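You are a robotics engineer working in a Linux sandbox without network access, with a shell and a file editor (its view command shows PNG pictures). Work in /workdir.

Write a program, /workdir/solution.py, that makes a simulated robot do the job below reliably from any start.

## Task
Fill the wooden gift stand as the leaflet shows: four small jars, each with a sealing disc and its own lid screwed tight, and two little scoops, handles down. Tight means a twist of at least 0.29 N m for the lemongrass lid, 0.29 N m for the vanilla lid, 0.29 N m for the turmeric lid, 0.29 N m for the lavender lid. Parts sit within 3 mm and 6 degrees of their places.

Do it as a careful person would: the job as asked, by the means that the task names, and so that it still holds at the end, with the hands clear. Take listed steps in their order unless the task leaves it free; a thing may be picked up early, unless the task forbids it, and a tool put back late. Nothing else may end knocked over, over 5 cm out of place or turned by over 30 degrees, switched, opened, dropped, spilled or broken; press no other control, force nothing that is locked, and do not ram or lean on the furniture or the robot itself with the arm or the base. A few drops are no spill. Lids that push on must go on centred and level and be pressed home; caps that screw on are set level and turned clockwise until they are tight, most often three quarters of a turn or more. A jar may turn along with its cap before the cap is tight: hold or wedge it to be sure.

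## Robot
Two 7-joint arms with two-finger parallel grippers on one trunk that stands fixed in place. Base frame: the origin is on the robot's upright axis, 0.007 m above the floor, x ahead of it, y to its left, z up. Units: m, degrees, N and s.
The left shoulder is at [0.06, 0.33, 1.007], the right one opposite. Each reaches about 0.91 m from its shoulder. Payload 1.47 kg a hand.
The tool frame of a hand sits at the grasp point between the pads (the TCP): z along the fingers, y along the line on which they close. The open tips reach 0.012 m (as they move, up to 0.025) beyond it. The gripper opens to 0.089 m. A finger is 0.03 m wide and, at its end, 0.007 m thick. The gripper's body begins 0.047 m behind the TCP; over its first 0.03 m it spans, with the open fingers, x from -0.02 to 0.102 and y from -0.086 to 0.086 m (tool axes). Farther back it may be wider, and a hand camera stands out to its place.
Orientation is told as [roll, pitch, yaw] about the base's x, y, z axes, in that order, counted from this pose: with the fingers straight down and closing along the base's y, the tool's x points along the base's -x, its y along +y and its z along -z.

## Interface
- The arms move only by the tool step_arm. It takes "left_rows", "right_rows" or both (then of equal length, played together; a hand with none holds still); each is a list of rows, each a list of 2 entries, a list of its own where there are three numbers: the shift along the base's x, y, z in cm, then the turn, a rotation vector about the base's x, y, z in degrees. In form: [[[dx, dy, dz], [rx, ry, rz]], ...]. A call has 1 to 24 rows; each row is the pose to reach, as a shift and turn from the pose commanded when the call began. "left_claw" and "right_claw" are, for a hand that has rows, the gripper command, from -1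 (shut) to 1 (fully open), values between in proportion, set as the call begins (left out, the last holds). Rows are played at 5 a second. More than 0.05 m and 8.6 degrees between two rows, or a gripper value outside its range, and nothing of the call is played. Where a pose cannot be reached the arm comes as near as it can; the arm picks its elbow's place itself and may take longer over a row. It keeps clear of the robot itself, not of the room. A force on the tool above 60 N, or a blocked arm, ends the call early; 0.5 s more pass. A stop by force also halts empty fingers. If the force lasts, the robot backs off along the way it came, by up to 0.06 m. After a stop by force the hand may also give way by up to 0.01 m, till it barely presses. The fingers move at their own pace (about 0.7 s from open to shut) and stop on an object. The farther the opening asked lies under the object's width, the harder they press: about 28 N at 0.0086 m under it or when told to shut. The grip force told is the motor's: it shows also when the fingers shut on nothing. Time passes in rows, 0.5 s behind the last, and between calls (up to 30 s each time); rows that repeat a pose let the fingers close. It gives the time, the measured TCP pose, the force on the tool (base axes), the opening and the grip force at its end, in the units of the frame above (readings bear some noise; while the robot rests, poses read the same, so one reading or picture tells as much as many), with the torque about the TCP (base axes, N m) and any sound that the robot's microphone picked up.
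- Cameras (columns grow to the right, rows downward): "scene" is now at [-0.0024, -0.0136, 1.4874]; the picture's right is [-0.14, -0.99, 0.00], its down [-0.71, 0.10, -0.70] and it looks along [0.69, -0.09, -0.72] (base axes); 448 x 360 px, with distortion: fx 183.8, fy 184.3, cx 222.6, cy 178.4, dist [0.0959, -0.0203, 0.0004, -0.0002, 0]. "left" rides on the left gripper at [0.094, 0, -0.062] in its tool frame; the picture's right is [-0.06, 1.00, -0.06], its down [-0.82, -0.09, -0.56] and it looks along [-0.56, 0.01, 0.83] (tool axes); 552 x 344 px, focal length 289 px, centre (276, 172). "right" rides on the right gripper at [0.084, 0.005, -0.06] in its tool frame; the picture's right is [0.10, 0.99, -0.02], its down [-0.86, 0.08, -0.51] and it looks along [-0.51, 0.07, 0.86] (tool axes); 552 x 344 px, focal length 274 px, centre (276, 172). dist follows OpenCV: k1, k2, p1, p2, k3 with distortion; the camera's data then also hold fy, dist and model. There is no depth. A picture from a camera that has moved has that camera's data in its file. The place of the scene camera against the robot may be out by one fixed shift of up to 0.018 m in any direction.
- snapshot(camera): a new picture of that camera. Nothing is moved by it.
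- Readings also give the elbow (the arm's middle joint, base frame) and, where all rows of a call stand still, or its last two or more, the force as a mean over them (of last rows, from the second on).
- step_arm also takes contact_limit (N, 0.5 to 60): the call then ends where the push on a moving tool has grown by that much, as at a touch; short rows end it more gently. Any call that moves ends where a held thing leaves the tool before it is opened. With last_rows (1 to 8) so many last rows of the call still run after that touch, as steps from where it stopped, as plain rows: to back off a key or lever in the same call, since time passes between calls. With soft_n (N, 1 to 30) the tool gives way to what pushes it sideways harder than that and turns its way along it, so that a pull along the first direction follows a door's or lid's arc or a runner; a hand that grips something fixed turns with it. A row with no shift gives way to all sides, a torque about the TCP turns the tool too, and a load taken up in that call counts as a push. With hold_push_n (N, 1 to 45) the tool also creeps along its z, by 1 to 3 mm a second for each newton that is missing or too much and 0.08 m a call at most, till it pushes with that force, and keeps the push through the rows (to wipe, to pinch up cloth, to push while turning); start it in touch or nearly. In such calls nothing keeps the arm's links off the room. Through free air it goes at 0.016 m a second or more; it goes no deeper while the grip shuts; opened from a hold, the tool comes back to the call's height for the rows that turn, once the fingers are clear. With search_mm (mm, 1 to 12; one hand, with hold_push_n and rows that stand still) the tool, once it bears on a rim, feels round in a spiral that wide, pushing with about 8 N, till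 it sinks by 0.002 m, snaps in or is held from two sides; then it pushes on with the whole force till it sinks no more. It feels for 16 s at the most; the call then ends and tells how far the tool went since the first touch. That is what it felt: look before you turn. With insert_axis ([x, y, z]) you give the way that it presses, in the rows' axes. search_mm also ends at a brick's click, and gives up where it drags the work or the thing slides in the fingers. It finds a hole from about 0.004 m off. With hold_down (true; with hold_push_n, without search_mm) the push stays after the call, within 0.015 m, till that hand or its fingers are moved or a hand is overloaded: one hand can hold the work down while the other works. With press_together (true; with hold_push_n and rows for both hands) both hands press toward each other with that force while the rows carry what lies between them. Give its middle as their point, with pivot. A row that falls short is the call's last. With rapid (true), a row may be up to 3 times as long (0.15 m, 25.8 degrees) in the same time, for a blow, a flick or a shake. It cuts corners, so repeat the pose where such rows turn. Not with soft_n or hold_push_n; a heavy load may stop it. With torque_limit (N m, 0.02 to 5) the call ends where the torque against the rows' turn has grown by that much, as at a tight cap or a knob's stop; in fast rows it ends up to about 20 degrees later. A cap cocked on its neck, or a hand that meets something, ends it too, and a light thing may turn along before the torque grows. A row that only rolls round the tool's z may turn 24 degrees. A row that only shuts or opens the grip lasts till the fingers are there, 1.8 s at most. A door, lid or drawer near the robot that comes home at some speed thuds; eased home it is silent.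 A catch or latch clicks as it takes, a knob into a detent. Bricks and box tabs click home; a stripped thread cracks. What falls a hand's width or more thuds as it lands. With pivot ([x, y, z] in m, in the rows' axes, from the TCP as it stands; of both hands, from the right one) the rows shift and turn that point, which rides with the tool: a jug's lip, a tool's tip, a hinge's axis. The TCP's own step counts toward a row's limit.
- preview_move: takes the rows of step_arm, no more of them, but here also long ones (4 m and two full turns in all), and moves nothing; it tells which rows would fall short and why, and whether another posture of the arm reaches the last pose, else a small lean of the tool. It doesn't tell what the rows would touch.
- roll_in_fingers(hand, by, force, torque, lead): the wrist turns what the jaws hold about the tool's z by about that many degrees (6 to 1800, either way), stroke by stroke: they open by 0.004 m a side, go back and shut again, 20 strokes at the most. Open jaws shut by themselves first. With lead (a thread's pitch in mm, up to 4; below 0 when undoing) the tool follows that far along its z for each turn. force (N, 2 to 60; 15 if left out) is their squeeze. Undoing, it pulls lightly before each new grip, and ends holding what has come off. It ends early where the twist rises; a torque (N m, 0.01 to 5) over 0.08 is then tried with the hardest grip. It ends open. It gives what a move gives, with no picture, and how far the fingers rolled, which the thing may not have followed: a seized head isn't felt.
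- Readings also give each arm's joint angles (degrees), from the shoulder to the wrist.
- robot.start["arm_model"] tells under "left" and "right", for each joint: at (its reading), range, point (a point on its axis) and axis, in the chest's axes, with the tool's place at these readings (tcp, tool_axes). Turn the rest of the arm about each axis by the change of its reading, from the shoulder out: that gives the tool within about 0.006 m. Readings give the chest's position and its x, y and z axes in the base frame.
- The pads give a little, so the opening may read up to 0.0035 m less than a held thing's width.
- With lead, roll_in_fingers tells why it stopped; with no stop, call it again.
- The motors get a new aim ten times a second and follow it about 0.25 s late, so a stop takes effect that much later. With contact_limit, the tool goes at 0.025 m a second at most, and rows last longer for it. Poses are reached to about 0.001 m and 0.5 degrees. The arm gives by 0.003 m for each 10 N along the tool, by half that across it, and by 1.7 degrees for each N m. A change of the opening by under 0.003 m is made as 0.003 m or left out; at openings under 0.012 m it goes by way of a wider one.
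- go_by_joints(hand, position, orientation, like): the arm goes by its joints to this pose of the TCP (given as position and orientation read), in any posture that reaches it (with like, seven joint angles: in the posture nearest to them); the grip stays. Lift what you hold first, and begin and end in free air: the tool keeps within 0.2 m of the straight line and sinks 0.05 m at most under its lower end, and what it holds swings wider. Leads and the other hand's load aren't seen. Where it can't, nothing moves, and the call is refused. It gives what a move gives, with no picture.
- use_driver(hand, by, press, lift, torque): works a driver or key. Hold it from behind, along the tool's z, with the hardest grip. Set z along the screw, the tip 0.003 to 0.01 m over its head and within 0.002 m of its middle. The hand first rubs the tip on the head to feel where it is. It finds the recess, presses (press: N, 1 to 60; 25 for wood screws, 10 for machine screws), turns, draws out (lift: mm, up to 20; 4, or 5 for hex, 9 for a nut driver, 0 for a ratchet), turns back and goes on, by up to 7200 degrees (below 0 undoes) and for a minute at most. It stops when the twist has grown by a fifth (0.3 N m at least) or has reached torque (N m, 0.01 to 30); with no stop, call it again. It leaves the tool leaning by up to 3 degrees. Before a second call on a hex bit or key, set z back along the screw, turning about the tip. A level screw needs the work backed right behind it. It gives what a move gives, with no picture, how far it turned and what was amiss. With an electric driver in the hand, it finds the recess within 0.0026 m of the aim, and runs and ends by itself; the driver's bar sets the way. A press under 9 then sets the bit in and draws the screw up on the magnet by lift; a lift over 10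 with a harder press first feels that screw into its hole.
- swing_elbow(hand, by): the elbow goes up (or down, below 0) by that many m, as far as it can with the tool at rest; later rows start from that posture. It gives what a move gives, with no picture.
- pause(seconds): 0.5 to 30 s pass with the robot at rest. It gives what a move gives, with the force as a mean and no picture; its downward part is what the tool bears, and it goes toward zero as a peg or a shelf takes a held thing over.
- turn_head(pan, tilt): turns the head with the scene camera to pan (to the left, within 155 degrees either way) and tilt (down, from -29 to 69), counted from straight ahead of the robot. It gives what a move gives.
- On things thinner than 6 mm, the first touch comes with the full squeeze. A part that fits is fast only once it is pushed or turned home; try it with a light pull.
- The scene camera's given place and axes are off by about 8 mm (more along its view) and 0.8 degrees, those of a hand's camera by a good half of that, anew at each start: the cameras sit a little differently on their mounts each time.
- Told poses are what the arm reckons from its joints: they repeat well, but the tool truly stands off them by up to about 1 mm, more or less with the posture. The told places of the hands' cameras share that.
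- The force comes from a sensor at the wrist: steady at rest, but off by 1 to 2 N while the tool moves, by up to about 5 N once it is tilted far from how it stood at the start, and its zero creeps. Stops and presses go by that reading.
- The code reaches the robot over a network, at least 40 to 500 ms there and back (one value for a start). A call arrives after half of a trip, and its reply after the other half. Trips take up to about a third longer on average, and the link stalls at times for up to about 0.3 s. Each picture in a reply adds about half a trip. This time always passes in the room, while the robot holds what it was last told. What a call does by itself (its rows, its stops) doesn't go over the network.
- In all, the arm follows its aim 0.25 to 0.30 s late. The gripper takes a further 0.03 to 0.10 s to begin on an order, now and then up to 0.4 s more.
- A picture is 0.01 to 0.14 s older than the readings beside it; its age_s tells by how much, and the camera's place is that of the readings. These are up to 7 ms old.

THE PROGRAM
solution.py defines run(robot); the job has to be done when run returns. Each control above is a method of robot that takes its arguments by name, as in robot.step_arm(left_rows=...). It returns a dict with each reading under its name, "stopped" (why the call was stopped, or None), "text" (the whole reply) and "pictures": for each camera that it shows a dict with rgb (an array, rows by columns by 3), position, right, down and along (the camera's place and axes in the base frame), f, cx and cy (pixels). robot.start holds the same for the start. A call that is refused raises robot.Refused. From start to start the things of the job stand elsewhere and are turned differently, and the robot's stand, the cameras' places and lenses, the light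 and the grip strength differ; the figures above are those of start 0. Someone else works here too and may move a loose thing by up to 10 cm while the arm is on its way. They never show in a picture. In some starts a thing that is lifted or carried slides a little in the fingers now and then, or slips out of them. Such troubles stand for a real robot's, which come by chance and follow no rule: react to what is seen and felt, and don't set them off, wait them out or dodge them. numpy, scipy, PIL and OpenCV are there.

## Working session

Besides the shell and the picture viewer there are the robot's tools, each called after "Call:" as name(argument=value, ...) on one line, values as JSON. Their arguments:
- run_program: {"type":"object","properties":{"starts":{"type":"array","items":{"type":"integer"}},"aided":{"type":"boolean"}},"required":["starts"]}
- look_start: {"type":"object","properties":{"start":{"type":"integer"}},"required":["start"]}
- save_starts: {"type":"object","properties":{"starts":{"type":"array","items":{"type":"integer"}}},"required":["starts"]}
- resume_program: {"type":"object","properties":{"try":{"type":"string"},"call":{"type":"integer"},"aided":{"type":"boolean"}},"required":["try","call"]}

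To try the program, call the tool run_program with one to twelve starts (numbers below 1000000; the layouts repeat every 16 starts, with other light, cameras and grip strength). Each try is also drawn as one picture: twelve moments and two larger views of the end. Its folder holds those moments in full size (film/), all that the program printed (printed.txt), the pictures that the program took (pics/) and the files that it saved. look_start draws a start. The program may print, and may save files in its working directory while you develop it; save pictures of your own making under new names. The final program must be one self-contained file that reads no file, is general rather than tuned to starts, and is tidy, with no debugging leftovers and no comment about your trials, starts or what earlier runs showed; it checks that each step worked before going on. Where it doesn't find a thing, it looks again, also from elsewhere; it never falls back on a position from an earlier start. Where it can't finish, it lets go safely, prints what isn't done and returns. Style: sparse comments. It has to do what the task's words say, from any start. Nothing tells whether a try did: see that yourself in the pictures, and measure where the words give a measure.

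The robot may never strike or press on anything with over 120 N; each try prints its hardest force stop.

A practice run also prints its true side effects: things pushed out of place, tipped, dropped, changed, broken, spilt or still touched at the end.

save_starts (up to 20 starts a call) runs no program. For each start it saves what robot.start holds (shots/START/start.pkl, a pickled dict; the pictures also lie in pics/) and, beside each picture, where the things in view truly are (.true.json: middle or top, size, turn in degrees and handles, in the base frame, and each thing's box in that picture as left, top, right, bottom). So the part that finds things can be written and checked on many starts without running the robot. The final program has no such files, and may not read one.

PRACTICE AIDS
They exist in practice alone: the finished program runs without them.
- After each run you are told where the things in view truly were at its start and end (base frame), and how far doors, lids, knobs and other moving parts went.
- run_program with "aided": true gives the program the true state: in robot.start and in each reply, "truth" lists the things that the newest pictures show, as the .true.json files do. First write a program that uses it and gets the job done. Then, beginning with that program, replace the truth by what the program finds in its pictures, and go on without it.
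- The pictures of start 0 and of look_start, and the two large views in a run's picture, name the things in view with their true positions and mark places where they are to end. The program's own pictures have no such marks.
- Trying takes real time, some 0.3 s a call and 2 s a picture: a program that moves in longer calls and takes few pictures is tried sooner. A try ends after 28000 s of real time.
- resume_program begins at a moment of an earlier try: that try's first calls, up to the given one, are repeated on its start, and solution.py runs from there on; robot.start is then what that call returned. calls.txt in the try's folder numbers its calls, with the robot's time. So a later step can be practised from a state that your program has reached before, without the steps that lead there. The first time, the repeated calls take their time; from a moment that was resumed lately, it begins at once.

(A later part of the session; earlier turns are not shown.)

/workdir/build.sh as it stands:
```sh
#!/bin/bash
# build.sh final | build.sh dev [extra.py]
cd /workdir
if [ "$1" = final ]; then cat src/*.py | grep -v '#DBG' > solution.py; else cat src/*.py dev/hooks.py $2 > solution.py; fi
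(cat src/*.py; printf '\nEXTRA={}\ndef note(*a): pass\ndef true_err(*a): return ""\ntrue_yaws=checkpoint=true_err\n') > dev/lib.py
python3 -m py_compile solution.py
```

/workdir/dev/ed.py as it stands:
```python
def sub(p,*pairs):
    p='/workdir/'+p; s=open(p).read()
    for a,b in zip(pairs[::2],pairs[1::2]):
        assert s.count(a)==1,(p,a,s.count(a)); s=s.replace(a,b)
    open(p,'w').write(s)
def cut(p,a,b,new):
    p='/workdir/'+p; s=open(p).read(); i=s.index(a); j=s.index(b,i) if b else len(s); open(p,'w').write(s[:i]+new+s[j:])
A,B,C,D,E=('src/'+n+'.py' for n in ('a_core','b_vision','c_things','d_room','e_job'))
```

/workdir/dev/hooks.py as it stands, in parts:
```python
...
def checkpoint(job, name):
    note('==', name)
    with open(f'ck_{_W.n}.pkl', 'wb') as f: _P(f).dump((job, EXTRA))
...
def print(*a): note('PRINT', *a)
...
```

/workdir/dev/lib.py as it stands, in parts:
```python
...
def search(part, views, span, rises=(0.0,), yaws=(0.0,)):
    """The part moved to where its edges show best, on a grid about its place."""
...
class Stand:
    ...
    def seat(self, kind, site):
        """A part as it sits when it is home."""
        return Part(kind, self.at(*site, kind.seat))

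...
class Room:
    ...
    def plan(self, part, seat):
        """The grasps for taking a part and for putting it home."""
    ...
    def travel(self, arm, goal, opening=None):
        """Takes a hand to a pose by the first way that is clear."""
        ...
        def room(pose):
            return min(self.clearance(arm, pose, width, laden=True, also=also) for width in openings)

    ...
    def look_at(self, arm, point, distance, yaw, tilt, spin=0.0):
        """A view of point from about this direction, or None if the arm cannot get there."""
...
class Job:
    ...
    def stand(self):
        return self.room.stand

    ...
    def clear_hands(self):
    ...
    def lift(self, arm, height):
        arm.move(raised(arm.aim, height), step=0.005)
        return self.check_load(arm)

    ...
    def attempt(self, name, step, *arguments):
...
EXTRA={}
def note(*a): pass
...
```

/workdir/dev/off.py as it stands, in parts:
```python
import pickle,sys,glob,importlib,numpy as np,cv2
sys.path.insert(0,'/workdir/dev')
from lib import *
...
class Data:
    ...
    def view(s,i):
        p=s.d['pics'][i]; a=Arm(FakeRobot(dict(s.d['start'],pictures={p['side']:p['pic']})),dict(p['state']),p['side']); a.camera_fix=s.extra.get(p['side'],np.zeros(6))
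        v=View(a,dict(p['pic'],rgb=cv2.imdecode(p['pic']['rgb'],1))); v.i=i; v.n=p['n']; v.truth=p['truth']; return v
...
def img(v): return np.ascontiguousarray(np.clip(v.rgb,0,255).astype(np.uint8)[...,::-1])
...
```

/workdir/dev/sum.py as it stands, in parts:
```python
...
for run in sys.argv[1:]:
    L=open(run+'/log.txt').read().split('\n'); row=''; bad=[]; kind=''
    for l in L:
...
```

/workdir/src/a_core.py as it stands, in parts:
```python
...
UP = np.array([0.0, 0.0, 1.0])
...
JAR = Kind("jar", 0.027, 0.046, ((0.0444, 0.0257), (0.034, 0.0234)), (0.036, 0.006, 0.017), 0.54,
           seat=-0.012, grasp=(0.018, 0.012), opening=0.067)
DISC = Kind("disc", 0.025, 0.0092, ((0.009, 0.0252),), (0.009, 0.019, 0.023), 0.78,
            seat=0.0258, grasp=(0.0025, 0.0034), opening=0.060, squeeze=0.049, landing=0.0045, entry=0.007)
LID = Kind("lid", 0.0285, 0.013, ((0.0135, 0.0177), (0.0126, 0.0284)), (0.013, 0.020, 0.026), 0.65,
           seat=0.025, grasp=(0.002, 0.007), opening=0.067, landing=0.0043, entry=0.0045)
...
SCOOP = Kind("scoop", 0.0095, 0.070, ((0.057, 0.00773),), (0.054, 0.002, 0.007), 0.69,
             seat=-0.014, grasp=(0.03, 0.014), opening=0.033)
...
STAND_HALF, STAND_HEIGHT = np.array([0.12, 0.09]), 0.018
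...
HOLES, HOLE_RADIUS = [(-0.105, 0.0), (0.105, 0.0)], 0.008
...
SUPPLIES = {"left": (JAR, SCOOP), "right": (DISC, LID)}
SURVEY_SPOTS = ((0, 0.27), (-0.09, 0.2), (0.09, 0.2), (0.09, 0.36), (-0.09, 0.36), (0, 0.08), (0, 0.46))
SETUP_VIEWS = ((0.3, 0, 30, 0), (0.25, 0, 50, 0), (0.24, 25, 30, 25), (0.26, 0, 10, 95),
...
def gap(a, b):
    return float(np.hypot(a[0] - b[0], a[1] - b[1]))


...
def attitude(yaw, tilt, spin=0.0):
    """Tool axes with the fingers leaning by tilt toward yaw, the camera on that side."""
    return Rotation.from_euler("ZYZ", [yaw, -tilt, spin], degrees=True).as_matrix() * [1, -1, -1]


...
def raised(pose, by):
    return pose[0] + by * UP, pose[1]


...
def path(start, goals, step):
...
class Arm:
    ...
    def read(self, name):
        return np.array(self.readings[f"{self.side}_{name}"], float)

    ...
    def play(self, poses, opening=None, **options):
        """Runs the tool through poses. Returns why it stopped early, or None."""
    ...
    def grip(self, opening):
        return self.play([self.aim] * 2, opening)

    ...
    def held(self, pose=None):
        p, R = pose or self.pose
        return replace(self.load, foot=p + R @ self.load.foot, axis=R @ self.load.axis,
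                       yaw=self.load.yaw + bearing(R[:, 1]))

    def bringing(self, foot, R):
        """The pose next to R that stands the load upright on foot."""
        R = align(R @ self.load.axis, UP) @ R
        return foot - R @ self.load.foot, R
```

View /workdir/runs/024_start22/film.png

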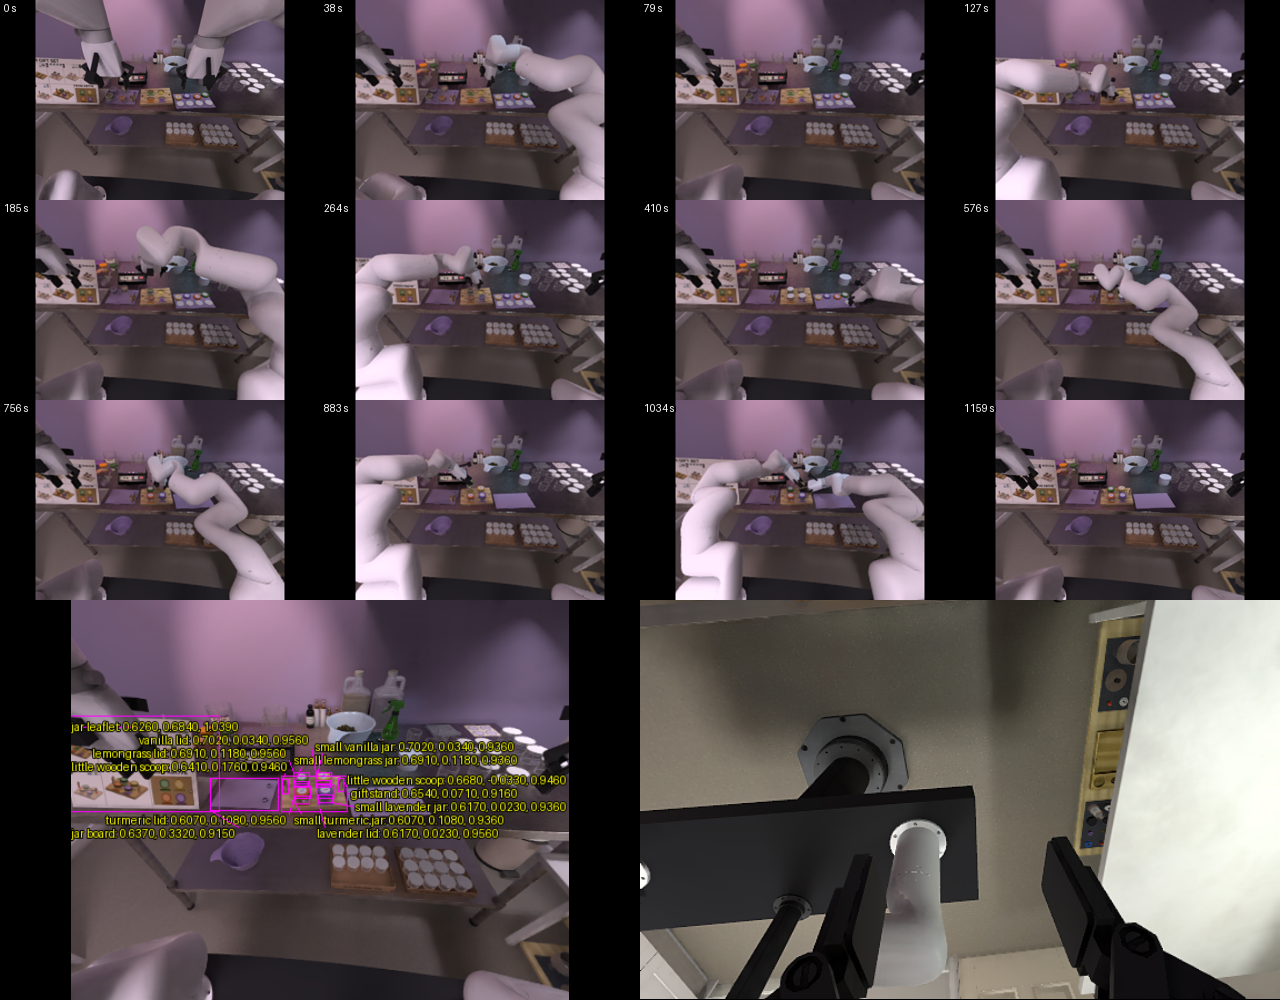

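```bash
cd /workdir && cp solution.py tmp/solution_024.py; ls runs/024_start22 runs/024_start22/film; du -sh runs; df -h . | tail -1
```

```text
runs/024_start22:
calls.txt
film
film.png
pics
printed.txt
solution.py

runs/024_start22/film:
00_0s.png
01_38s.png
02_79s.png
03_127s.png
04_185s.png
05_264s.png
06_410s.png
07_576s.png
08_756s.png
09_883s.png
10_1034s.png
11_1159s.png
4.0G	runs
/dev/vda        252G  5.5G   76G   7% /
```

```bash
cd /workdir && grep -H -E "TROUBLE" runs/01[5-9]_*/log.txt runs/02[0-3]_*/log.txt | grep -E "slipped|not in the fingers|not in its place|lost the lid" | grep -v 023_start16 | sed 's/runs\///; s/\/log.txt//; s/TROUBLE//' | cut -c1-130 | head -40; ls runs | sed 's/_start.*//' | uniq -c | tail -12 | tr '\n' ' '; python3 - <<'E'
import json
t=json.load(open('/workdir/shots/0/pics/000_scene.true.json')) if __import__('os').path.exists('/workdir/shots/0/pics/000_scene.true.json') else None
print(t if not t else [x for x in (t if isinstance(t,list) else t.get('things')) if 'scoop' in x['name']][:1])
E
```

```text
016_start0:[213]  vanilla disc the disc is not in the fingers as it should be
016_start0:[495]  tightening the lemongrass lid the closed jar slipped out of the fingers
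016_start1:[640]  scoop the scoop is not in the fingers as it should be
016_start1:[672]  scoop the scoop is not in the fingers as it should be
016_start1:[704]  scoop the scoop is not in the fingers as it should be
016_start10:[64]  turmeric jar the jar slipped out of the fingers
016_start10:[520]  tightening the lemongrass lid the closed jar slipped out of the fingers
016_start10:[845]  scoop the scoop is not in the fingers as it should be
016_start10:[877]  scoop the scoop is not in the fingers as it should be
016_start10:[907]  scoop the scoop is not in the fingers as it should be
016_start10:[937]  scoop the scoop is not in the fingers as it should be
016_start4:[562]  tightening the turmeric lid the closed jar slipped out of the fingers
016_start4:[1396]  scoop the scoop is not in the fingers as it should be
016_start4:[1426]  scoop the scoop is not in the fingers as it should be
016_start6:[370]  lemongrass lid the lid slipped out of the fingers
016_start9:[882]  scoop the scoop is not in the fingers as it should be
020_start0:[67]  turmeric jar the jar slipped out of the fingers
020_start10:[526]  tightening the turmeric lid the fingers lost the lid
020_start10:[631]  tightening the turmeric lid the fingers lost the lid
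020_start3:[124]  lavender jar the jar slipped out of the fingers
020_start4:[208]  lavender disc the disc slipped out of the fingers
      1 013       4 014       1 015       8 016       1 017       1 018       1 019       8 020       1 021       1 022      12 023       2 024 [{'name': 'little wooden scoop', 'centre': [0.497, 0.116, 0.936], 'size': [0.019, 0.019, 0.07], 'yaw': -65.0, 'tilt': 0, 'foot_top_z': [0.901, 0.971], 'box': [171, 181, 178, 195]}]
```

```bash
cd /workdir && ls tmp | tr '\n' ' '; grep -n "leaflet" runs/023_start18/mycalls.txt | head -2; cd dev; python3 - <<'E'
from off import *
D=Data('/workdir/runs/023_start20')
import re
n=int(re.search(r'\[(\d+)\] leaflet',open('/workdir/runs/023_start20/log.txt').read()).group(1))
i=[k for k,p in enumerate(D.d['pics']) if p['n']==n][0]
v=D.view(i); cv2.imwrite('../tmp/a.png',cv2.resize(img(v),None,fx=2,fy=2,interpolation=cv2.INTER_CUBIC))
E
```

```text
a.png a.py b.py c.py cam.py cases.pkl d.py e1.py e2.py e3.py ed1.py el.py h1.png h1.py k1.py l0.png l1.py lay.png o1 o2 p.py p1.py p2.py s0.png s1.py scenes.png solution_024.py t.png t1.py t2.py t3.py t4.py u.png v1.py x1.py x2.py 48:[41] leaflet Leaflet(corner=array([0.5105, 0.2505, 0.8956]), yaw=np.float64(-7.5))
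```

View /workdir/tmp/a.png

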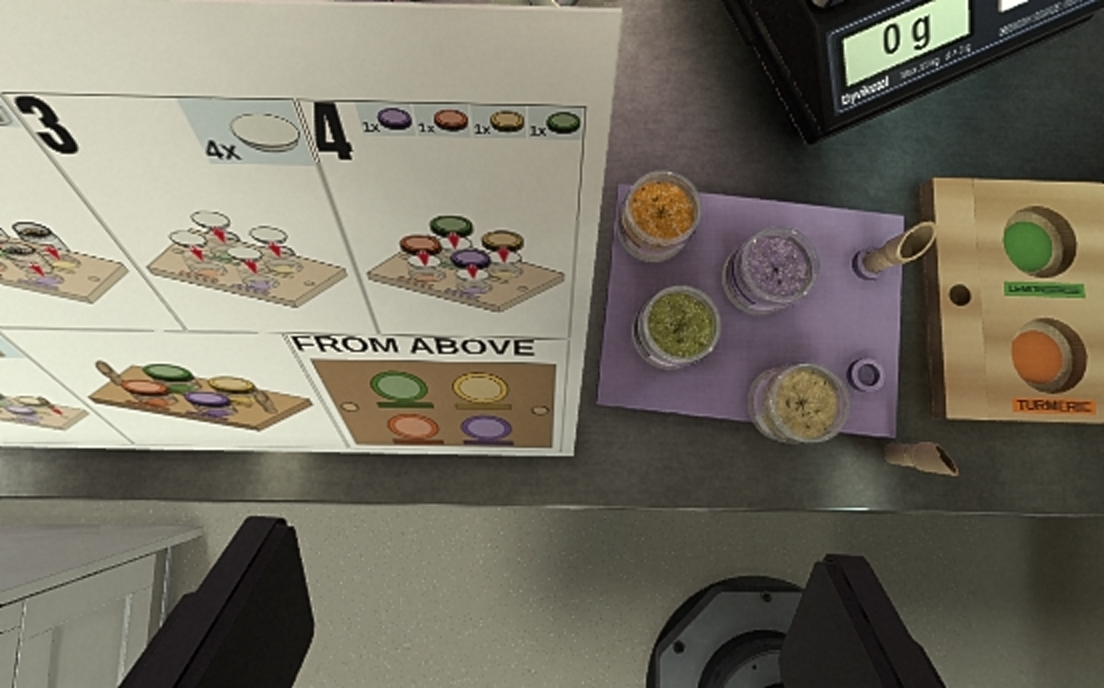

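```bash
cd /workdir && cat > tmp/p.py <<'E'
import sys; sys.path.insert(0,'/workdir/dev')
from ed import *
sub(A,'''SURVEY_SPOTS = ((0, 0.27), (-0.09, 0.2), (0.09, 0.2), (0.09, 0.36), (-0.09, 0.36), (0, 0.08), (0, 0.46))''',
'''SURVEY_SPOTS = ((0, 0.27), (-0.09, 0.2), (0.09, 0.2), (0.09, 0.36), (-0.09, 0.36), (0, 0.46), (0, 0.08), (0, -0.05))''')
E
python3 tmp/p.py; cat > dev/drops.py <<'E'


def dev_run(robot):
    rng = np.random.default_rng(int(1e6 * robot.start["pictures"]["left"]["f"]) % 99991)
    job = Job(robot); job.attempt("looking round", lambda: None)
    EXTRA["sweeps"] = []; EXTRA["drops"] = []

    def drop(kind, site, flavour):
        try:
            parts = [p for p in job.room.loose if p.kind is kind and p.flavour in (flavour, "")]
            part = min(parts, key=lambda part: gap(part.foot, job.stand.centre))
            take, put = job.room.plan(part, job.stand.seat(kind, site)); arm = take.arm
            job.take(part, take); job.room.loose = [o for o in job.room.loose if o is not part]
            job.lift(arm, 0.025)
            goal = arm.bringing(job.stand.seat(kind, site).foot + 0.035 * UP, attitude(put.yaw, put.tilt))
            move = arm.move
            def short(*goals, step=0.04, **kw):
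                poses = path(arm.aim, goals, 0.008); k = int(rng.uniform(0.3, 1) * len(poses)) + 1
                return arm.play(poses[:k], **kw)
            arm.move = short
            try: job.room.travel(arm, goal)
            except Trouble: pass
            finally: del arm.move
            at = arm.held().foot; arm.load = None; arm.grip(kind.opening)
            note("DROP", kind, at - job.stand.centre); EXTRA["drops"].append((_W.n, kind.name, at))
            arm.move(raised(arm.aim, 0.06))
        except (Trouble, ValueError) as t:
            note("TROUBLE", t)

    def sweep(side):
        arm = job.arms[side]; job.clear_hands(); first = len(_W.pics)
        for ahead, aside in SURVEY_SPOTS:
            if aside > 0.4: continue
            centre = job.stand.at(0, 0, -STAND_HEIGHT) + [ahead, arm.outward * aside, 0]
            for x, y, tilt in ((-0.02, 0.04, 38), (0.03, 0, 28), (-0.03, -0.05, 30)):
                try: job.room.look_at(arm, centre + [x, arm.outward * y, 0.03], 0.3, 0, tilt)
                except Trouble as t: note("TROUBLE", t)
        EXTRA["sweeps"].append((side, first, len(_W.pics), job.stand.centre, job.stand.yaw, [(k.name, s) for k, s in job.stand.filled]))

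    sites = list(job.stand.sites.items()); mode = rng.integers(3); note("mode", mode)
    placed = 1 if mode == 0 else 4
    for i, (flavour, site) in enumerate(sites):
        if i < placed: job.attempt(flavour, job.fit_part, JAR, site, flavour)
        else: drop(JAR, site, flavour)
    if mode:
        order = rng.permutation(4)
        for j, i in enumerate(order): drop(DISC if (j < 3) == (mode == 1) else LID, sites[i][1], sites[i][0])
        drop(LID if mode == 1 else DISC, sites[order[0]][1], sites[order[0]][0])
        sweep("right")
    for site in HOLES: drop(SCOOP, site, "")
    sweep("left")
    job.unsure = True; checkpoint(job, "end")
E
./build.sh dev dev/drops.py
```

```text
(no output)
```

Call:
run_program(starts=[32,33,34,35,36,37,38,39,40,41,43,47], aided=true)

```text
start 32: the program ran to its end; ended at 594 s after 384 calls; force stops 0; side effects: batch scoop0 was dropped, not set down; picture: runs/025_start32/film.png
truly, at the start (base frame, m): gift stand middle [0.559, -0.079, 0.902], turned -101.0 degrees; small lemongrass jar middle [0.653, 0.252, 0.924], turned 29.0 degrees; sealing disc middle [0.529, -0.284, 0.905], turned -179.0 degrees; small vanilla jar middle [0.597, 0.147, 0.924], turned -115.0 degrees; sealing disc middle [0.529, -0.352, 0.905], turned -179.0 degrees; small turmeric jar middle [0.522, 0.179, 0.924], turned -84.0 degrees; sealing disc middle [0.53, -0.42, 0.905], turned -179.0 degrees; small lavender jar middle [0.53, 0.281, 0.924], turned 40.0 degrees; sealing disc middle [0.531, -0.489, 0.905], turned -179.0 degrees; little wooden scoop middle [0.497, 0.116, 0.936], turned -65.0 degrees; little wooden scoop middle [0.653, 0.08, 0.928], turned -167.0 degrees; lemongrass lid middle [0.622,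 -0.344, 0.907], turned 14.0 degrees; vanilla lid middle [0.633, -0.416, 0.907], turned 44.0 degrees; turmeric lid middle [0.596, -0.497, 0.907], turned 14.0 degrees; lavender lid middle [0.595, -0.279, 0.907], turned -58.0 degrees; jar board middle [0.556, 0.188, 0.901], turned -103.0 degrees
truly, at the end (base frame, m): gift stand middle [0.559, -0.079, 0.902], turned -101.0 degrees; small lemongrass jar middle [0.61, -0.045, 0.922], turned -120.0 degrees; sealing disc middle [0.526, -0.04, 0.949], turned 171.0 degrees; small vanilla jar middle [0.593, -0.129, 0.922], turned -145.0 degrees; sealing disc middle [0.562, -0.239, 0.914], turned -152.0 degrees; small turmeric jar middle [0.526, -0.029, 0.922], turned -85.0 degrees; sealing disc middle [0.53, -0.42, 0.905], turned -179.0 degrees; small lavender jar middle [0.509, -0.113, 0.922], turned -100.0 degrees; sealing disc middle [0.531, -0.489, 0.905], turned -179.0 degrees; little wooden scoop middle [0.539, -0.181, 0.932], turned -40.0 degrees; little wooden scoop middle [0.545, 0.011, 0.92], turned 82.0 degrees; lemongrass lid middle [0.611, -0.096, 0.951], turned 97.0 degrees; vanilla lid middle [0.672, -0.305, 0.904], turned 105.0 degrees; turmeric lid middle [0.596, -0.497, 0.907], turned 14.0 degrees; lavender lid middle [0.563, -0.217, 0.911], turned -4.0 degrees; lid board middle [0.571, -0.386, 0.897], turned -89.0 degrees
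truly, parts that move: tare key slides from 0 (shut) to 2 (open) mm: -0 at the start, -0 to -0 on the way, -0 at the end

start 33: the program ran to its end; ended at 190 s after 102 calls; force stops 0; side effects: batch jar lemongrass broken; spilled 33 ml or g; something was spilt; picture: runs/025_start33/film.png
truly, at the start (base frame, m): gift stand middle [0.578, -0.015, 0.904], turned -89.0 degrees; small lemongrass jar middle [0.525, 0.297, 0.926], turned 99.0 degrees; sealing disc middle [0.51, -0.236, 0.907], turned -166.0 degrees; small vanilla jar middle [0.6, 0.32, 0.926], turned -64.0 degrees; sealing disc middle [0.528, -0.309, 0.907], turned -166.0 degrees; small turmeric jar middle [0.479, 0.232, 0.926], turned -94.0 degrees; sealing disc middle [0.547, -0.383, 0.907], turned -166.0 degrees; small lavender jar middle [0.577, 0.211, 0.926], turned 103.0 degrees; sealing disc middle [0.566, -0.456, 0.907], turned -166.0 degrees; little wooden scoop middle [0.495, 0.168, 0.938], turned 117.0 degrees; little wooden scoop middle [0.599, 0.151, 0.938], turned 133.0 degrees; lemongrass lid middle [0.579, -0.207, 0.909], turned 110.0 degrees; vanilla lid middle [0.646, -0.43, 0.909], turned -60.0 degrees; turmeric lid middle [0.619, -0.364, 0.909], turned 110.0 degrees; lavender lid middle [0.609, -0.278, 0.909], turned 52.0 degrees; jar board middle [0.554, 0.232, 0.903], turned -88.0 degrees
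truly, at the end (base frame, m): gift stand middle [0.578, -0.015, 0.904], turned -89.0 degrees; small lemongrass jar middle [8.053, -30.157, -59.987], turned 25.0 degrees; sealing disc middle [0.51, -0.236, 0.907], turned -166.0 degrees; small vanilla jar middle [0.6, 0.32, 0.926], turned -64.0 degrees; sealing disc middle [0.528, -0.309, 0.907], turned -166.0 degrees; small turmeric jar middle [0.535, 0.027, 0.924], turned -124.0 degrees; sealing disc middle [0.547, -0.383, 0.907], turned -166.0 degrees; small lavender jar middle [0.574, 0.21, 0.926], turned 100.0 degrees; sealing disc middle [0.566, -0.456, 0.907], turned -166.0 degrees; little wooden scoop middle [0.495, 0.168, 0.938], turned 117.0 degrees; little wooden scoop middle [0.599, 0.151, 0.938], turned 133.0 degrees; lemongrass lid middle [0.579, -0.207, 0.909], turned 110.0 degrees; vanilla lid middle [0.646, -0.43, 0.909], turned -60.0 degrees; turmeric lid middle [0.619, -0.364, 0.909], turned 110.0 degrees; lavender lid middle [0.609, -0.278, 0.909], turned 52.0 degrees; jar board middle [0.554, 0.232, 0.903], turned -88.0 degrees
truly, parts that move: power key slides from 0 (shut) to 2 (open) mm: -0 at the start, -0 to -0 on the way, -0 at the end

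start 34: the program ran to its end; ended at 614 s after 338 calls; force stops 0; side effects: none; picture: runs/025_start34/film.png
truly, at the start (base frame, m): gift stand middle [0.581, -0.164, 0.905], turned -97.0 degrees; small lemongrass jar middle [0.531, 0.15, 0.927], turned -144.0 degrees; sealing disc middle [0.524, -0.35, 0.909], turned 160.0 degrees; small vanilla jar middle [0.518, 0.054, 0.927], turned 129.0 degrees; sealing disc middle [0.499, -0.418, 0.909], turned 160.0 degrees; small turmeric jar middle [0.651, 0.159, 0.927], turned -92.0 degrees; sealing disc middle [0.475, -0.485, 0.909], turned 160.0 degrees; small lavender jar middle [0.603, 0.081, 0.927], turned 175.0 degrees; sealing disc middle [0.451, -0.552, 0.909], turned 160.0 degrees; little wooden scoop middle [0.587, -0.012, 0.939], turned 2.0 degrees; little wooden scoop middle [0.62, -0.013, 0.939], turned -109.0 degrees; lemongrass lid middle [0.554, -0.504, 0.911], turned 13.0 degrees; vanilla lid middle [0.516, -0.576, 0.911], turned 65.0 degrees; turmeric lid middle [0.597, -0.448, 0.911], turned 167.0 degrees; lavender lid middle [0.597, -0.373, 0.911], turned 138.0 degrees; jar leaflet middle [0.634, 0.447, 1.028], turned -97.0 degrees
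truly, at the end (base frame, m): gift stand middle [0.581, -0.164, 0.905], turned -97.0 degrees; small lemongrass jar middle [0.628, -0.127, 0.925], turned -164.0 degrees; sealing disc middle [0.533, -0.205, 0.952], turned 171.0 degrees; small vanilla jar middle [0.618, -0.212, 0.925], turned 83.0 degrees; sealing disc middle [0.518, -0.292, 0.918], turned 121.0 degrees; small turmeric jar middle [0.545, -0.117, 0.925], turned -142.0 degrees; sealing disc middle [0.475, -0.485, 0.909], turned 160.0 degrees; small lavender jar middle [0.533, -0.202, 0.925], turned 144.0 degrees; sealing disc middle [0.451, -0.552, 0.909], turned 160.0 degrees; little wooden scoop middle [0.594, -0.059, 0.935], turned 118.0 degrees; little wooden scoop middle [0.568, -0.269, 0.962], turned -108.0 degrees; lemongrass lid middle [0.651, -0.143, 0.94], turned 112.0 degrees; vanilla lid middle [0.603, -0.312, 0.912], turned -160.0 degrees; turmeric lid middle [0.597, -0.448, 0.911], turned 167.0 degrees; lavender lid middle [0.553, -0.256, 0.92], turned 139.0 degrees; lid board middle [0.527, -0.466, 0.9], turned -110.0 degrees

start 35: the program ran to its end; ended at 120 s after 54 calls; force stops 0; side effects: none; picture: runs/025_start35/film.png
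truly, at the start (base frame, m): gift stand middle [0.652, 0.076, 0.9], turned -87.0 degrees; small lemongrass jar middle [0.718, 0.336, 0.922], turned 19.0 degrees; sealing disc middle [0.595, -0.131, 0.903], turned -176.0 degrees; small vanilla jar middle [0.602, 0.322, 0.922], turned -45.0 degrees; sealing disc middle [0.599, -0.201, 0.903], turned -176.0 degrees; small turmeric jar middle [0.75, 0.407, 0.922], turned 142.0 degrees; sealing disc middle [0.604, -0.272, 0.903], turned -176.0 degrees; small lavender jar middle [0.637, 0.404, 0.922], turned 108.0 degrees; sealing disc middle [0.609, -0.342, 0.903], turned -176.0 degrees; little wooden scoop middle [0.688, 0.239, 0.934], turned -86.0 degrees; little wooden scoop middle [0.761, 0.253, 0.926], turned 82.0 degrees; lemongrass lid middle [0.673, -0.125, 0.905], turned -169.0 degrees; vanilla lid middle [0.7, -0.339, 0.905], turned -100.0 degrees; turmeric lid middle [0.69, -0.268, 0.905], turned -96.0 degrees; lavender lid middle [0.671, -0.195, 0.905], turned -79.0 degrees; jar leaflet middle [0.681, 0.677, 1.023], turned -93.0 degrees
truly, at the end (base frame, m): gift stand middle [0.652, 0.076, 0.9], turned -87.0 degrees; small lemongrass jar middle [0.718, 0.336, 0.922], turned 19.0 degrees; sealing disc middle [0.595, -0.131, 0.903], turned -176.0 degrees; small vanilla jar middle [0.602, 0.322, 0.922], turned -45.0 degrees; sealing disc middle [0.599, -0.201, 0.903], turned -176.0 degrees; small turmeric jar middle [0.75, 0.407, 0.922], turned 142.0 degrees; sealing disc middle [0.604, -0.272, 0.903], turned -176.0 degrees; small lavender jar middle [0.637, 0.404, 0.922], turned 108.0 degrees; sealing disc middle [0.609, -0.342, 0.903], turned -176.0 degrees; little wooden scoop middle [0.688,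 0.239, 0.934], turned -86.0 degrees; little wooden scoop middle [0.761, 0.253, 0.926], turned 82.0 degrees; lemongrass lid middle [0.673, -0.125, 0.905], turned -169.0 degrees; vanilla lid middle [0.7, -0.339, 0.905], turned -100.0 degrees; turmeric lid middle [0.69, -0.268, 0.905], turned -96.0 degrees; lavender lid middle [0.671, -0.195, 0.905], turned -79.0 degrees; lid board middle [0.641, -0.234, 0.894], turned -86.0 degrees
truly, parts that move: power key slides from 0 (shut) to 2 (open) mm: -0 at the start, -0 to -0 on the way, -0 at the end

start 36: the program ran to its end; ended at 383 s after 192 calls; force stops 0; side effects: batch jar vanilla was dropped, not set down; picture: runs/025_start36/film.png
truly, at the start (base frame, m): gift stand middle [0.677, 0.101, 0.901], turned -88.0 degrees; small lemongrass jar middle [0.632, 0.417, 0.923], turned 175.0 degrees; sealing disc middle [0.607, -0.094, 0.905], turned -170.0 degrees; small vanilla jar middle [0.585, 0.331, 0.923], turned 77.0 degrees; sealing disc middle [0.618, -0.159, 0.905], turned -170.0 degrees; small turmeric jar middle [0.711, 0.432, 0.923], turned 9.0 degrees; sealing disc middle [0.629, -0.224, 0.905], turned -170.0 degrees; small lavender jar middle [0.677, 0.352, 0.923], turned -170.0 degrees; sealing disc middle [0.64, -0.29, 0.905], turned -170.0 degrees; little wooden scoop middle [0.555, 0.246, 0.927], turned 49.0 degrees; little wooden scoop middle [0.694, 0.268, 0.935], turned -96.0 degrees; lemongrass lid middle [0.681, -0.081, 0.906], turned 3.0 degrees; vanilla lid middle [0.702, -0.219, 0.906], turned -152.0 degrees; turmeric lid middle [0.731, -0.285, 0.906], turned 57.0 degrees; lavender lid middle [0.692, -0.147, 0.906], turned 136.0 degrees; jar leaflet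 middle [0.624, 0.695, 1.025], turned -87.0 degrees
truly, at the end (base frame, m): gift stand middle [0.677, 0.101, 0.901], turned -88.0 degrees; small lemongrass jar middle [0.717, 0.144, 0.921], turned 46.0 degrees; sealing disc middle [0.607, -0.094, 0.905], turned -170.0 degrees; small vanilla jar middle [0.721, 0.06, 0.921], turned 77.0 degrees; sealing disc middle [0.618, -0.159, 0.905], turned -170.0 degrees; small turmeric jar middle [0.633, 0.141, 0.921], turned -22.0 degrees; sealing disc middle [0.629, -0.224, 0.905], turned -170.0 degrees; small lavender jar middle [0.637, 0.057, 0.921], turned 149.0 degrees; sealing disc middle [0.64, -0.29, 0.905], turned -170.0 degrees; little wooden scoop middle [0.592, 0.174, 0.945], turned 17.0 degrees; little wooden scoop middle [0.673, 0.206, 0.931], turned -97.0 degrees; lemongrass lid middle [0.681, -0.081, 0.906], turned 3.0 degrees; vanilla lid middle [0.702, -0.219, 0.906], turned -152.0 degrees; turmeric lid middle [0.731, -0.285, 0.906], turned 57.0 degrees; lavender lid middle [0.692, -0.147, 0.906], turned 136.0 degrees; lid board middle [0.66, -0.185, 0.896], turned -80.0 degrees
truly, parts that move: tare key slides from 0 (shut) to 2 (open) mm: -0 at the start, -0 to -0 on the way, -0 at the end; power key slides from 0 (shut) to 2 (open) mm: -0 at the start, -0 to -0 on the way, -0 at the end

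start 37: the program ran to its end; ended at 549 s after 328 calls; force stops 0; side effects: batch lid vanilla was dropped, not set down; picture: runs/025_start37/film.png
truly, at the start (base frame, m): gift stand middle [0.624, -0.044, 0.907], turned -88.0 degrees; small lemongrass jar middle [0.558, 0.178, 0.929], turned -117.0 degrees; sealing disc middle [0.59, -0.224, 0.911], turned -177.0 degrees; small vanilla jar middle [0.675, 0.177, 0.929], turned 140.0 degrees; sealing disc middle [0.594, -0.298, 0.911], turned -177.0 degrees; small turmeric jar middle [0.693, 0.273, 0.929], turned 68.0 degrees; sealing disc middle [0.598, -0.371, 0.911], turned -177.0 degrees; small lavender jar middle [0.597, 0.269, 0.929], turned 81.0 degrees; sealing disc middle [0.602, -0.445, 0.911], turned -177.0 degrees; little wooden scoop middle [0.618, 0.117, 0.941], turned 38.0 degrees; little wooden scoop middle [0.601, 0.209, 0.941], turned -125.0 degrees; lemongrass lid middle [0.657, -0.215, 0.912], turned -87.0 degrees; vanilla lid middle [0.707, -0.444, 0.912], turned -100.0 degrees; turmeric lid middle [0.668, -0.38, 0.912], turned -97.0 degrees; lavender lid middle [0.677, -0.301, 0.912], turned 121.0 degrees; jar leaflet middle [0.608, 0.558, 1.03], turned -87.0 degrees
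truly, at the end (base frame, m): gift stand middle [0.624, -0.044, 0.907], turned -88.0 degrees; small lemongrass jar middle [0.665, 0.0, 0.927], turned -157.0 degrees; sealing disc middle [0.634, -0.096, 0.939], turned 137.0 degrees; small vanilla jar middle [0.668, -0.085, 0.927], turned 90.0 degrees; sealing disc middle [0.614, -0.225, 0.919], turned -126.0 degrees; small turmeric jar middle [0.58, -0.003, 0.927], turned -2.0 degrees; sealing disc middle [0.598, -0.371, 0.911], turned -177.0 degrees; small lavender jar middle [0.583, -0.088, 0.927], turned -59.0 degrees; sealing disc middle [0.602, -0.445, 0.911], turned -177.0 degrees; little wooden scoop middle [0.62, 0.061, 0.937], turned -7.0 degrees; little wooden scoop middle [0.596, -0.152, 0.925], turned 155.0 degrees; lemongrass lid middle [0.657, -0.215, 0.912], turned -87.0 degrees; vanilla lid middle [0.717, -0.366, 0.915], turned -100.0 degrees; turmeric lid middle [0.668, -0.38, 0.912], turned -97.0 degrees; lavender lid middle [0.627, -0.046, 0.922], turned -72.0 degrees; lid board middle [0.634, -0.333, 0.902], turned -87.0 degrees
truly, parts that move: power key slides from 0 (shut) to 2 (open) mm: -0 at the start, -0 to -0 on the way, -0 at the end; tare key slides from 0 (shut) to 2 (open) mm: -0 at the start, -0 to -0 on the way, -0 at the end

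start 38: the program ran to its end; ended at 580 s after 340 calls; force stops 0; side effects: batch lid turmeric was dropped, not set down; picture: runs/025_start38/film.png
truly, at the start (base frame, m): gift stand middle [0.653, 0.075, 0.916], turned -82.0 degrees; small lemongrass jar middle [0.591, 0.414, 0.938], turned -33.0 degrees; sealing disc middle [0.577, -0.106, 0.919], turned -173.0 degrees; small vanilla jar middle [0.699, 0.333, 0.938], turned -134.0 degrees; sealing disc middle [0.586, -0.173, 0.919], turned -173.0 degrees; small turmeric jar middle [0.587, 0.316, 0.938], turned 10.0 degrees; sealing disc middle [0.594, -0.24, 0.919], turned -173.0 degrees; small lavender jar middle [0.67, 0.41, 0.938], turned -145.0 degrees; sealing disc middle [0.603, -0.307, 0.919], turned -173.0 degrees; little wooden scoop middle [0.573, 0.245, 0.95], turned -96.0 degrees; little wooden scoop middle [0.589, 0.23, 0.95], turned -177.0 degrees; lemongrass lid middle [0.689, -0.302, 0.921], turned 131.0 degrees; vanilla lid middle [0.644, -0.097, 0.921], turned 10.0 degrees; turmeric lid middle [0.66, -0.239, 0.921], turned -74.0 degrees; lavender lid middle [0.664, -0.163, 0.921], turned -101.0 degrees; jar leaflet middle [0.626, 0.684, 1.039], turned -88.0 degrees
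truly, at the end (base frame, m): gift stand middle [0.653, 0.075, 0.916], turned -82.0 degrees; small lemongrass jar middle [0.69, 0.123, 0.936], turned -73.0 degrees; sealing disc middle [0.613, -0.05, 0.938], turned -173.0 degrees; small vanilla jar middle [0.702, 0.039, 0.936], turned -164.0 degrees; sealing disc middle [0.645, 0.077, 0.929], turned 78.0 degrees; small turmeric jar middle [0.606, 0.111, 0.936], turned 20.0 degrees; sealing disc middle [0.594, -0.24, 0.919], turned -173.0 degrees; small lavender jar middle [0.618, 0.026, 0.936], turned 146.0 degrees; sealing disc middle [0.603, -0.307, 0.919], turned -173.0 degrees; little wooden scoop middle [0.665, 0.035, 0.936], turned 15.0 degrees; little wooden scoop middle [0.612, 0.226, 0.923], turned -11.0 degrees; lemongrass lid middle [0.649, -0.028, 0.931], turned 64.0 degrees; vanilla lid middle [0.644, -0.098, 0.921], turned 10.0 degrees; turmeric lid middle [0.631, -0.094, 0.933], turned -58.0 degrees; lavender lid middle [0.631, 0.003, 0.956], turned -13.0 degrees; lid board middle [0.629, -0.202, 0.911], turned -83.0 degrees
truly, parts that move: power key slides from 0 (shut) to 2 (open) mm: -0 at the start, -0 to -0 on the way, -0 at the end; tare key slides from 0 (shut) to 2 (open) mm: -0 at the start, -0 to -0 on the way, -0 at the end

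start 39: the program ran to its end; ended at 579 s after 332 calls; force stops 0; side effects: none; picture: runs/025_start39/film.png
truly, at the start (base frame, m): gift stand middle [0.601, -0.16, 0.912], turned -87.0 degrees; small lemongrass jar middle [0.694, 0.086, 0.934], turned -41.0 degrees; sealing disc middle [0.589, -0.342, 0.916], turned 171.0 degrees; small vanilla jar middle [0.595, 0.158, 0.934], turned 178.0 degrees; sealing disc middle [0.579, -0.408, 0.916], turned 171.0 degrees; small turmeric jar middle [0.689, 0.156, 0.934], turned 14.0 degrees; sealing disc middle [0.569, -0.474, 0.916], turned 171.0 degrees; small lavender jar middle [0.56, 0.096, 0.934], turned -20.0 degrees; sealing disc middle [0.559, -0.54, 0.916], turned 171.0 degrees; little wooden scoop middle [0.534, 0.0, 0.938], turned 168.0 degrees; little wooden scoop middle [0.668, -0.003, 0.946], turned 160.0 degrees; lemongrass lid middle [0.661, -0.351, 0.918], turned -50.0 degrees; vanilla lid middle [0.663, -0.568, 0.918], turned -82.0 degrees; turmeric lid middle [0.649, -0.5, 0.918], turned -161.0 degrees; lavender lid middle [0.677, -0.421, 0.918], turned 173.0 degrees; jar leaflet middle [0.661, 0.439, 1.036], turned -96.0 degrees
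truly, at the end (base frame, m): gift stand middle [0.601, -0.16, 0.912], turned -87.0 degrees; small lemongrass jar middle [0.642, -0.115, 0.932], turned -61.0 degrees; sealing disc middle [0.563, -0.157, 0.957], turned 171.0 degrees; small vanilla jar middle [0.646, -0.2, 0.932], turned 128.0 degrees; sealing disc middle [0.614, -0.159, 0.926], turned -116.0 degrees; small turmeric jar middle [0.557, -0.119, 0.932], turned -67.0 degrees; sealing disc middle [0.569, -0.474, 0.916], turned 171.0 degrees; small lavender jar middle [0.561, -0.204, 0.932], turned -100.0 degrees; sealing disc middle [0.559, -0.54, 0.916], turned 171.0 degrees; little wooden scoop middle [0.551, -0.059, 0.956], turned 171.0 degrees; little wooden scoop middle [0.623, -0.001, 0.92], turned 15.0 degrees; lemongrass lid middle [0.643, -0.114, 0.96], turned 51.0 degrees; vanilla lid middle [0.656, -0.433, 0.918], turned -61.0 degrees; turmeric lid middle [0.649, -0.5, 0.918], turned -161.0 degrees; lavender lid middle [0.581, -0.249, 0.944], turned -167.0 degrees; lid board middle [0.616, -0.448, 0.907], turned -99.0 degrees
truly, parts that move: power key slides from 0 (shut) to 2 (open) mm: -0 at the start, -0 to -0 on the way, -0 at the end; tare key slides from 0 (shut) to 2 (open) mm: -0 at the start, -0 to -0 on the way, -0 at the end

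start 40: the program ran to its end; ended at 344 s after 179 calls; force stops 0; side effects: none; picture: runs/025_start40/film.png
truly, at the start (base frame, m): gift stand middle [0.55, 0.069, 0.902], turned -86.0 degrees; small lemongrass jar middle [0.597, 0.394, 0.924], turned -119.0 degrees; sealing disc middle [0.494, -0.111, 0.905], turned -179.0 degrees; small vanilla jar middle [0.491, 0.306, 0.924], turned 138.0 degrees; sealing disc middle [0.495, -0.177, 0.905], turned -179.0 degrees; small turmeric jar middle [0.571, 0.311, 0.924], turned -149.0 degrees; sealing disc middle [0.496, -0.243, 0.905], turned -179.0 degrees; small lavender jar middle [0.524, 0.397, 0.924], turned -115.0 degrees; sealing disc middle [0.498, -0.309, 0.905], turned -179.0 degrees; little wooden scoop middle [0.508, 0.226, 0.936], turned -133.0 degrees; little wooden scoop middle [0.438, 0.253, 0.928], turned 125.0 degrees; lemongrass lid middle [0.575, -0.255, 0.907], turned -80.0 degrees; vanilla lid middle [0.584, -0.103, 0.907], turned -152.0 degrees; turmeric lid middle [0.563, -0.328, 0.907], turned -116.0 degrees; lavender lid middle [0.578, -0.186, 0.907], turned 139.0 degrees; lid board middle [0.535, -0.209, 0.897], turned -89.0 degrees
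truly, at the end (base frame, m): gift stand middle [0.55, 0.069, 0.902], turned -86.0 degrees; small lemongrass jar middle [0.591, 0.21, 0.926], turned 180.0 degrees; sealing disc middle [0.494, -0.111, 0.905], turned -179.0 degrees; small vanilla jar middle [0.441, 0.343, 0.916], turned 98.0 degrees; sealing disc middle [0.495, -0.177, 0.905], turned -179.0 degrees; small turmeric jar middle [0.505, 0.109, 0.922], turned 171.0 degrees; sealing disc middle [0.496, -0.243, 0.905], turned -179.0 degrees; small lavender jar middle [0.611, 0.283, 0.928], turned 10.0 degrees; sealing disc middle [0.498, -0.309, 0.905], turned -179.0 degrees; little wooden scoop middle [0.543, 0.174, 0.932], turned -130.0 degrees; little wooden scoop middle [0.493, -0.005, 0.919], turned -101.0 degrees; lemongrass lid middle [0.575, -0.255, 0.907], turned -80.0 degrees; vanilla lid middle [0.584, -0.103, 0.907], turned -152.0 degrees; turmeric lid middle [0.563, -0.328, 0.907], turned -116.0 degrees; lavender lid middle [0.578, -0.186, 0.907], turned 139.0 degrees; lid board middle [0.535, -0.209, 0.897], turned -89.0 degrees
truly, parts that move: power key slides from 0 (shut) to 2 (open) mm: -0 at the start, -0 to -0 on the way, -0 at the end; tare key slides from 0 (shut) to 2 (open) mm: -0 at the start, -0 to -0 on the way, -0 at the end

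start 41: the program ran to its end; ended at 519 s after 337 calls; force stops 0; side effects: none; picture: runs/025_start41/film.png
truly, at the start (base frame, m): gift stand middle [0.511, 0.03, 0.905], turned -87.0 degrees; small lemongrass jar middle [0.503, 0.256, 0.927], turned -101.0 degrees; sealing disc middle [0.49, -0.15, 0.909], turned -178.0 degrees; small vanilla jar middle [0.491, 0.351, 0.927], turned -106.0 degrees; sealing disc middle [0.493, -0.224, 0.909], turned -178.0 degrees; small turmeric jar middle [0.57, 0.277, 0.927], turned 18.0 degrees; sealing disc middle [0.495, -0.299, 0.909], turned -178.0 degrees; small lavender jar middle [0.583, 0.343, 0.927], turned 134.0 degrees; sealing disc middle [0.498, -0.373, 0.909], turned -178.0 degrees; little wooden scoop middle [0.459, 0.191, 0.939], turned -93.0 degrees; little wooden scoop middle [0.583, 0.185, 0.939], turned -100.0 degrees; lemongrass lid middle [0.58, -0.208, 0.911], turned 62.0 degrees; vanilla lid middle [0.582, -0.305, 0.911], turned -84.0 degrees; turmeric lid middle [0.616, -0.403, 0.907], turned -116.0 degrees; lavender lid middle [0.557, -0.142, 0.911], turned -70.0 degrees; lid board middle [0.532, -0.26, 0.9], turned -88.0 degrees
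truly, at the end (base frame, m): gift stand middle [0.511, 0.03, 0.905], turned -87.0 degrees; small lemongrass jar middle [0.551, 0.074, 0.925], turned -91.0 degrees; sealing disc middle [0.482, -0.096, 0.919], turned -172.0 degrees; small vanilla jar middle [0.556, -0.011, 0.925], turned -165.0 degrees; sealing disc middle [0.471, -0.015, 0.945], turned -107.0 degrees; small turmeric jar middle [0.466, 0.07, 0.925], turned -52.0 degrees; sealing disc middle [0.528, -0.033, 0.938], turned -66.0 degrees; small lavender jar middle [0.471, -0.015, 0.925], turned 63.0 degrees; sealing disc middle [0.498, -0.374, 0.909], turned -178.0 degrees; little wooden scoop middle [0.505, 0.134, 0.935], turned -96.0 degrees; little wooden scoop middle [0.52, -0.068, 0.949], turned -173.0 degrees; lemongrass lid middle [0.58, -0.21, 0.911], turned 62.0 degrees; vanilla lid middle [0.575, -0.153, 0.921], turned -95.0 degrees; turmeric lid middle [0.48, 0.033, 0.955], turned 22.0 degrees; lavender lid middle [0.556, -0.142, 0.911], turned -70.0 degrees; lid board middle [0.532, -0.26, 0.9], turned -88.0 degrees
truly, parts that move: power key slides from 0 (shut) to 2 (open) mm: -0 at the start, -0 to -0 on the way, -0 at the end; tare key slides from 0 (shut) to 2 (open) mm: -0 at the start, -0 to -0 on the way, -0 at the end

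start 43: the program ran to its end; ended at 506 s after 327 calls; force stops 0; side effects: none; picture: runs/025_start43/film.png
truly, at the start (base frame, m): gift stand middle [0.594, -0.083, 0.913], turned -99.0 degrees; small lemongrass jar middle [0.643, 0.117, 0.935], turned -146.0 degrees; sealing disc middle [0.546, -0.309, 0.916], turned -175.0 degrees; small vanilla jar middle [0.689, 0.206, 0.935], turned -171.0 degrees; sealing disc middle [0.552, -0.382, 0.916], turned -175.0 degrees; small turmeric jar middle [0.56, 0.164, 0.935], turned 51.0 degrees; sealing disc middle [0.559, -0.454, 0.916], turned -175.0 degrees; small lavender jar middle [0.617, 0.217, 0.935], turned -57.0 degrees; sealing disc middle [0.565, -0.527, 0.916], turned -175.0 degrees; little wooden scoop middle [0.534, 0.083, 0.947], turned -5.0 degrees; little wooden scoop middle [0.589, 0.108, 0.947], turned 141.0 degrees; lemongrass lid middle [0.635, -0.448, 0.918], turned 23.0 degrees; vanilla lid middle [0.622, -0.303, 0.918], turned -108.0 degrees; turmeric lid middle [0.629, -0.375, 0.918], turned -48.0 degrees; lavender lid middle [0.636, -0.531, 0.918], turned 3.0 degrees; jar leaflet middle [0.664, 0.507, 1.036], turned -95.0 degrees
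truly, at the end (base frame, m): gift stand middle [0.594, -0.083, 0.913], turned -99.0 degrees; small lemongrass jar middle [0.643, -0.047, 0.933], turned -176.0 degrees; sealing disc middle [0.544, -0.234, 0.921], turned -164.0 degrees; small vanilla jar middle [0.629, -0.131, 0.933], turned 108.0 degrees; sealing disc middle [0.546, -0.117, 0.952], turned -170.0 degrees; small turmeric jar middle [0.559, -0.034, 0.933], turned 21.0 degrees; sealing disc middle [0.559, -0.454, 0.916], turned -175.0 degrees; small lavender jar middle [0.546, -0.118, 0.933], turned -116.0 degrees; sealing disc middle [0.565, -0.527, 0.916], turned -175.0 degrees; little wooden scoop middle [0.589, 0.091, 0.921], turned 52.0 degrees; little wooden scoop middle [0.596, 0.113, 0.947], turned 136.0 degrees; lemongrass lid middle [0.722, -0.108, 0.91], turned 84.0 degrees; vanilla lid middle [0.646, -0.228, 0.922], turned 66.0 degrees; turmeric lid middle [0.629, -0.375, 0.918], turned -48.0 degrees; lavender lid middle [0.563, -0.207, 0.925], turned 83.0 degrees; lid board middle [0.594, -0.415, 0.908], turned -85.0 degrees
truly, parts that move: tare key slides from 0 (shut) to 2 (open) mm: -0 at the start, -0 to -0 on the way, -0 at the end; power key slides from 0 (shut) to 2 (open) mm: -0 at the start, -0 to -0 on the way, -0 at the end

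start 47: the program ran to its end; ended at 512 s after 326 calls; force stops 0; side effects: batch scoop1 was dropped, not set down; picture: runs/025_start47/film.png
truly, at the start (base frame, m): gift stand middle [0.574, -0.1, 0.915], turned -89.0 degrees; small lemongrass jar middle [0.502, 0.224, 0.937], turned 133.0 degrees; sealing disc middle [0.521, -0.297, 0.919], turned -167.0 degrees; small vanilla jar middle [0.515, 0.117, 0.937], turned 5.0 degrees; sealing disc middle [0.537, -0.368, 0.919], turned -167.0 degrees; small turmeric jar middle [0.584, 0.162, 0.937], turned -88.0 degrees; sealing disc middle [0.553, -0.439, 0.919], turned -167.0 degrees; small lavender jar middle [0.606, 0.249, 0.937], turned -131.0 degrees; sealing disc middle [0.569, -0.51, 0.919], turned -167.0 degrees; little wooden scoop middle [0.552, 0.061, 0.949], turned 107.0 degrees; little wooden scoop middle [0.62, 0.063, 0.949], turned 172.0 degrees; lemongrass lid middle [0.631, -0.421, 0.921], turned -77.0 degrees; vanilla lid middle [0.615, -0.35, 0.921], turned -73.0 degrees; turmeric lid middle [0.584, -0.276, 0.921], turned -60.0 degrees; lavender lid middle [0.664, -0.518, 0.921], turned -49.0 degrees; jar board middle [0.561, 0.163, 0.914], turned -87.0 degrees
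truly, at the end (base frame, m): gift stand middle [0.574, -0.1, 0.915], turned -89.0 degrees; small lemongrass jar middle [0.615, -0.057, 0.935], turned 113.0 degrees; sealing disc middle [0.577, -0.09, 0.941], turned -150.0 degrees; small vanilla jar middle [0.617, -0.142, 0.935], turned -15.0 degrees; sealing disc middle [0.533, -0.324, 0.919], turned -169.0 degrees; small turmeric jar middle [0.531, -0.059, 0.935], turned -128.0 degrees; sealing disc middle [0.604, -0.212, 0.929], turned 81.0 degrees; small lavender jar middle [0.532, -0.144, 0.935], turned 149.0 degrees; sealing disc middle [0.569, -0.51, 0.919], turned -167.0 degrees; little wooden scoop middle [0.567, 0.033, 0.941], turned 79.0 degrees; little wooden scoop middle [0.551, -0.098, 0.939], turned 100.0 degrees; lemongrass lid middle [0.619, -0.449, 0.921], turned -78.0 degrees; vanilla lid middle [0.615, -0.35, 0.921], turned -73.0 degrees; turmeric lid middle [0.489, -0.104, 0.931], turned 78.0 degrees; lavender lid middle [0.664, -0.518, 0.921], turned -49.0 degrees; lid board middle [0.584, -0.394, 0.91], turned -77.0 degrees
```

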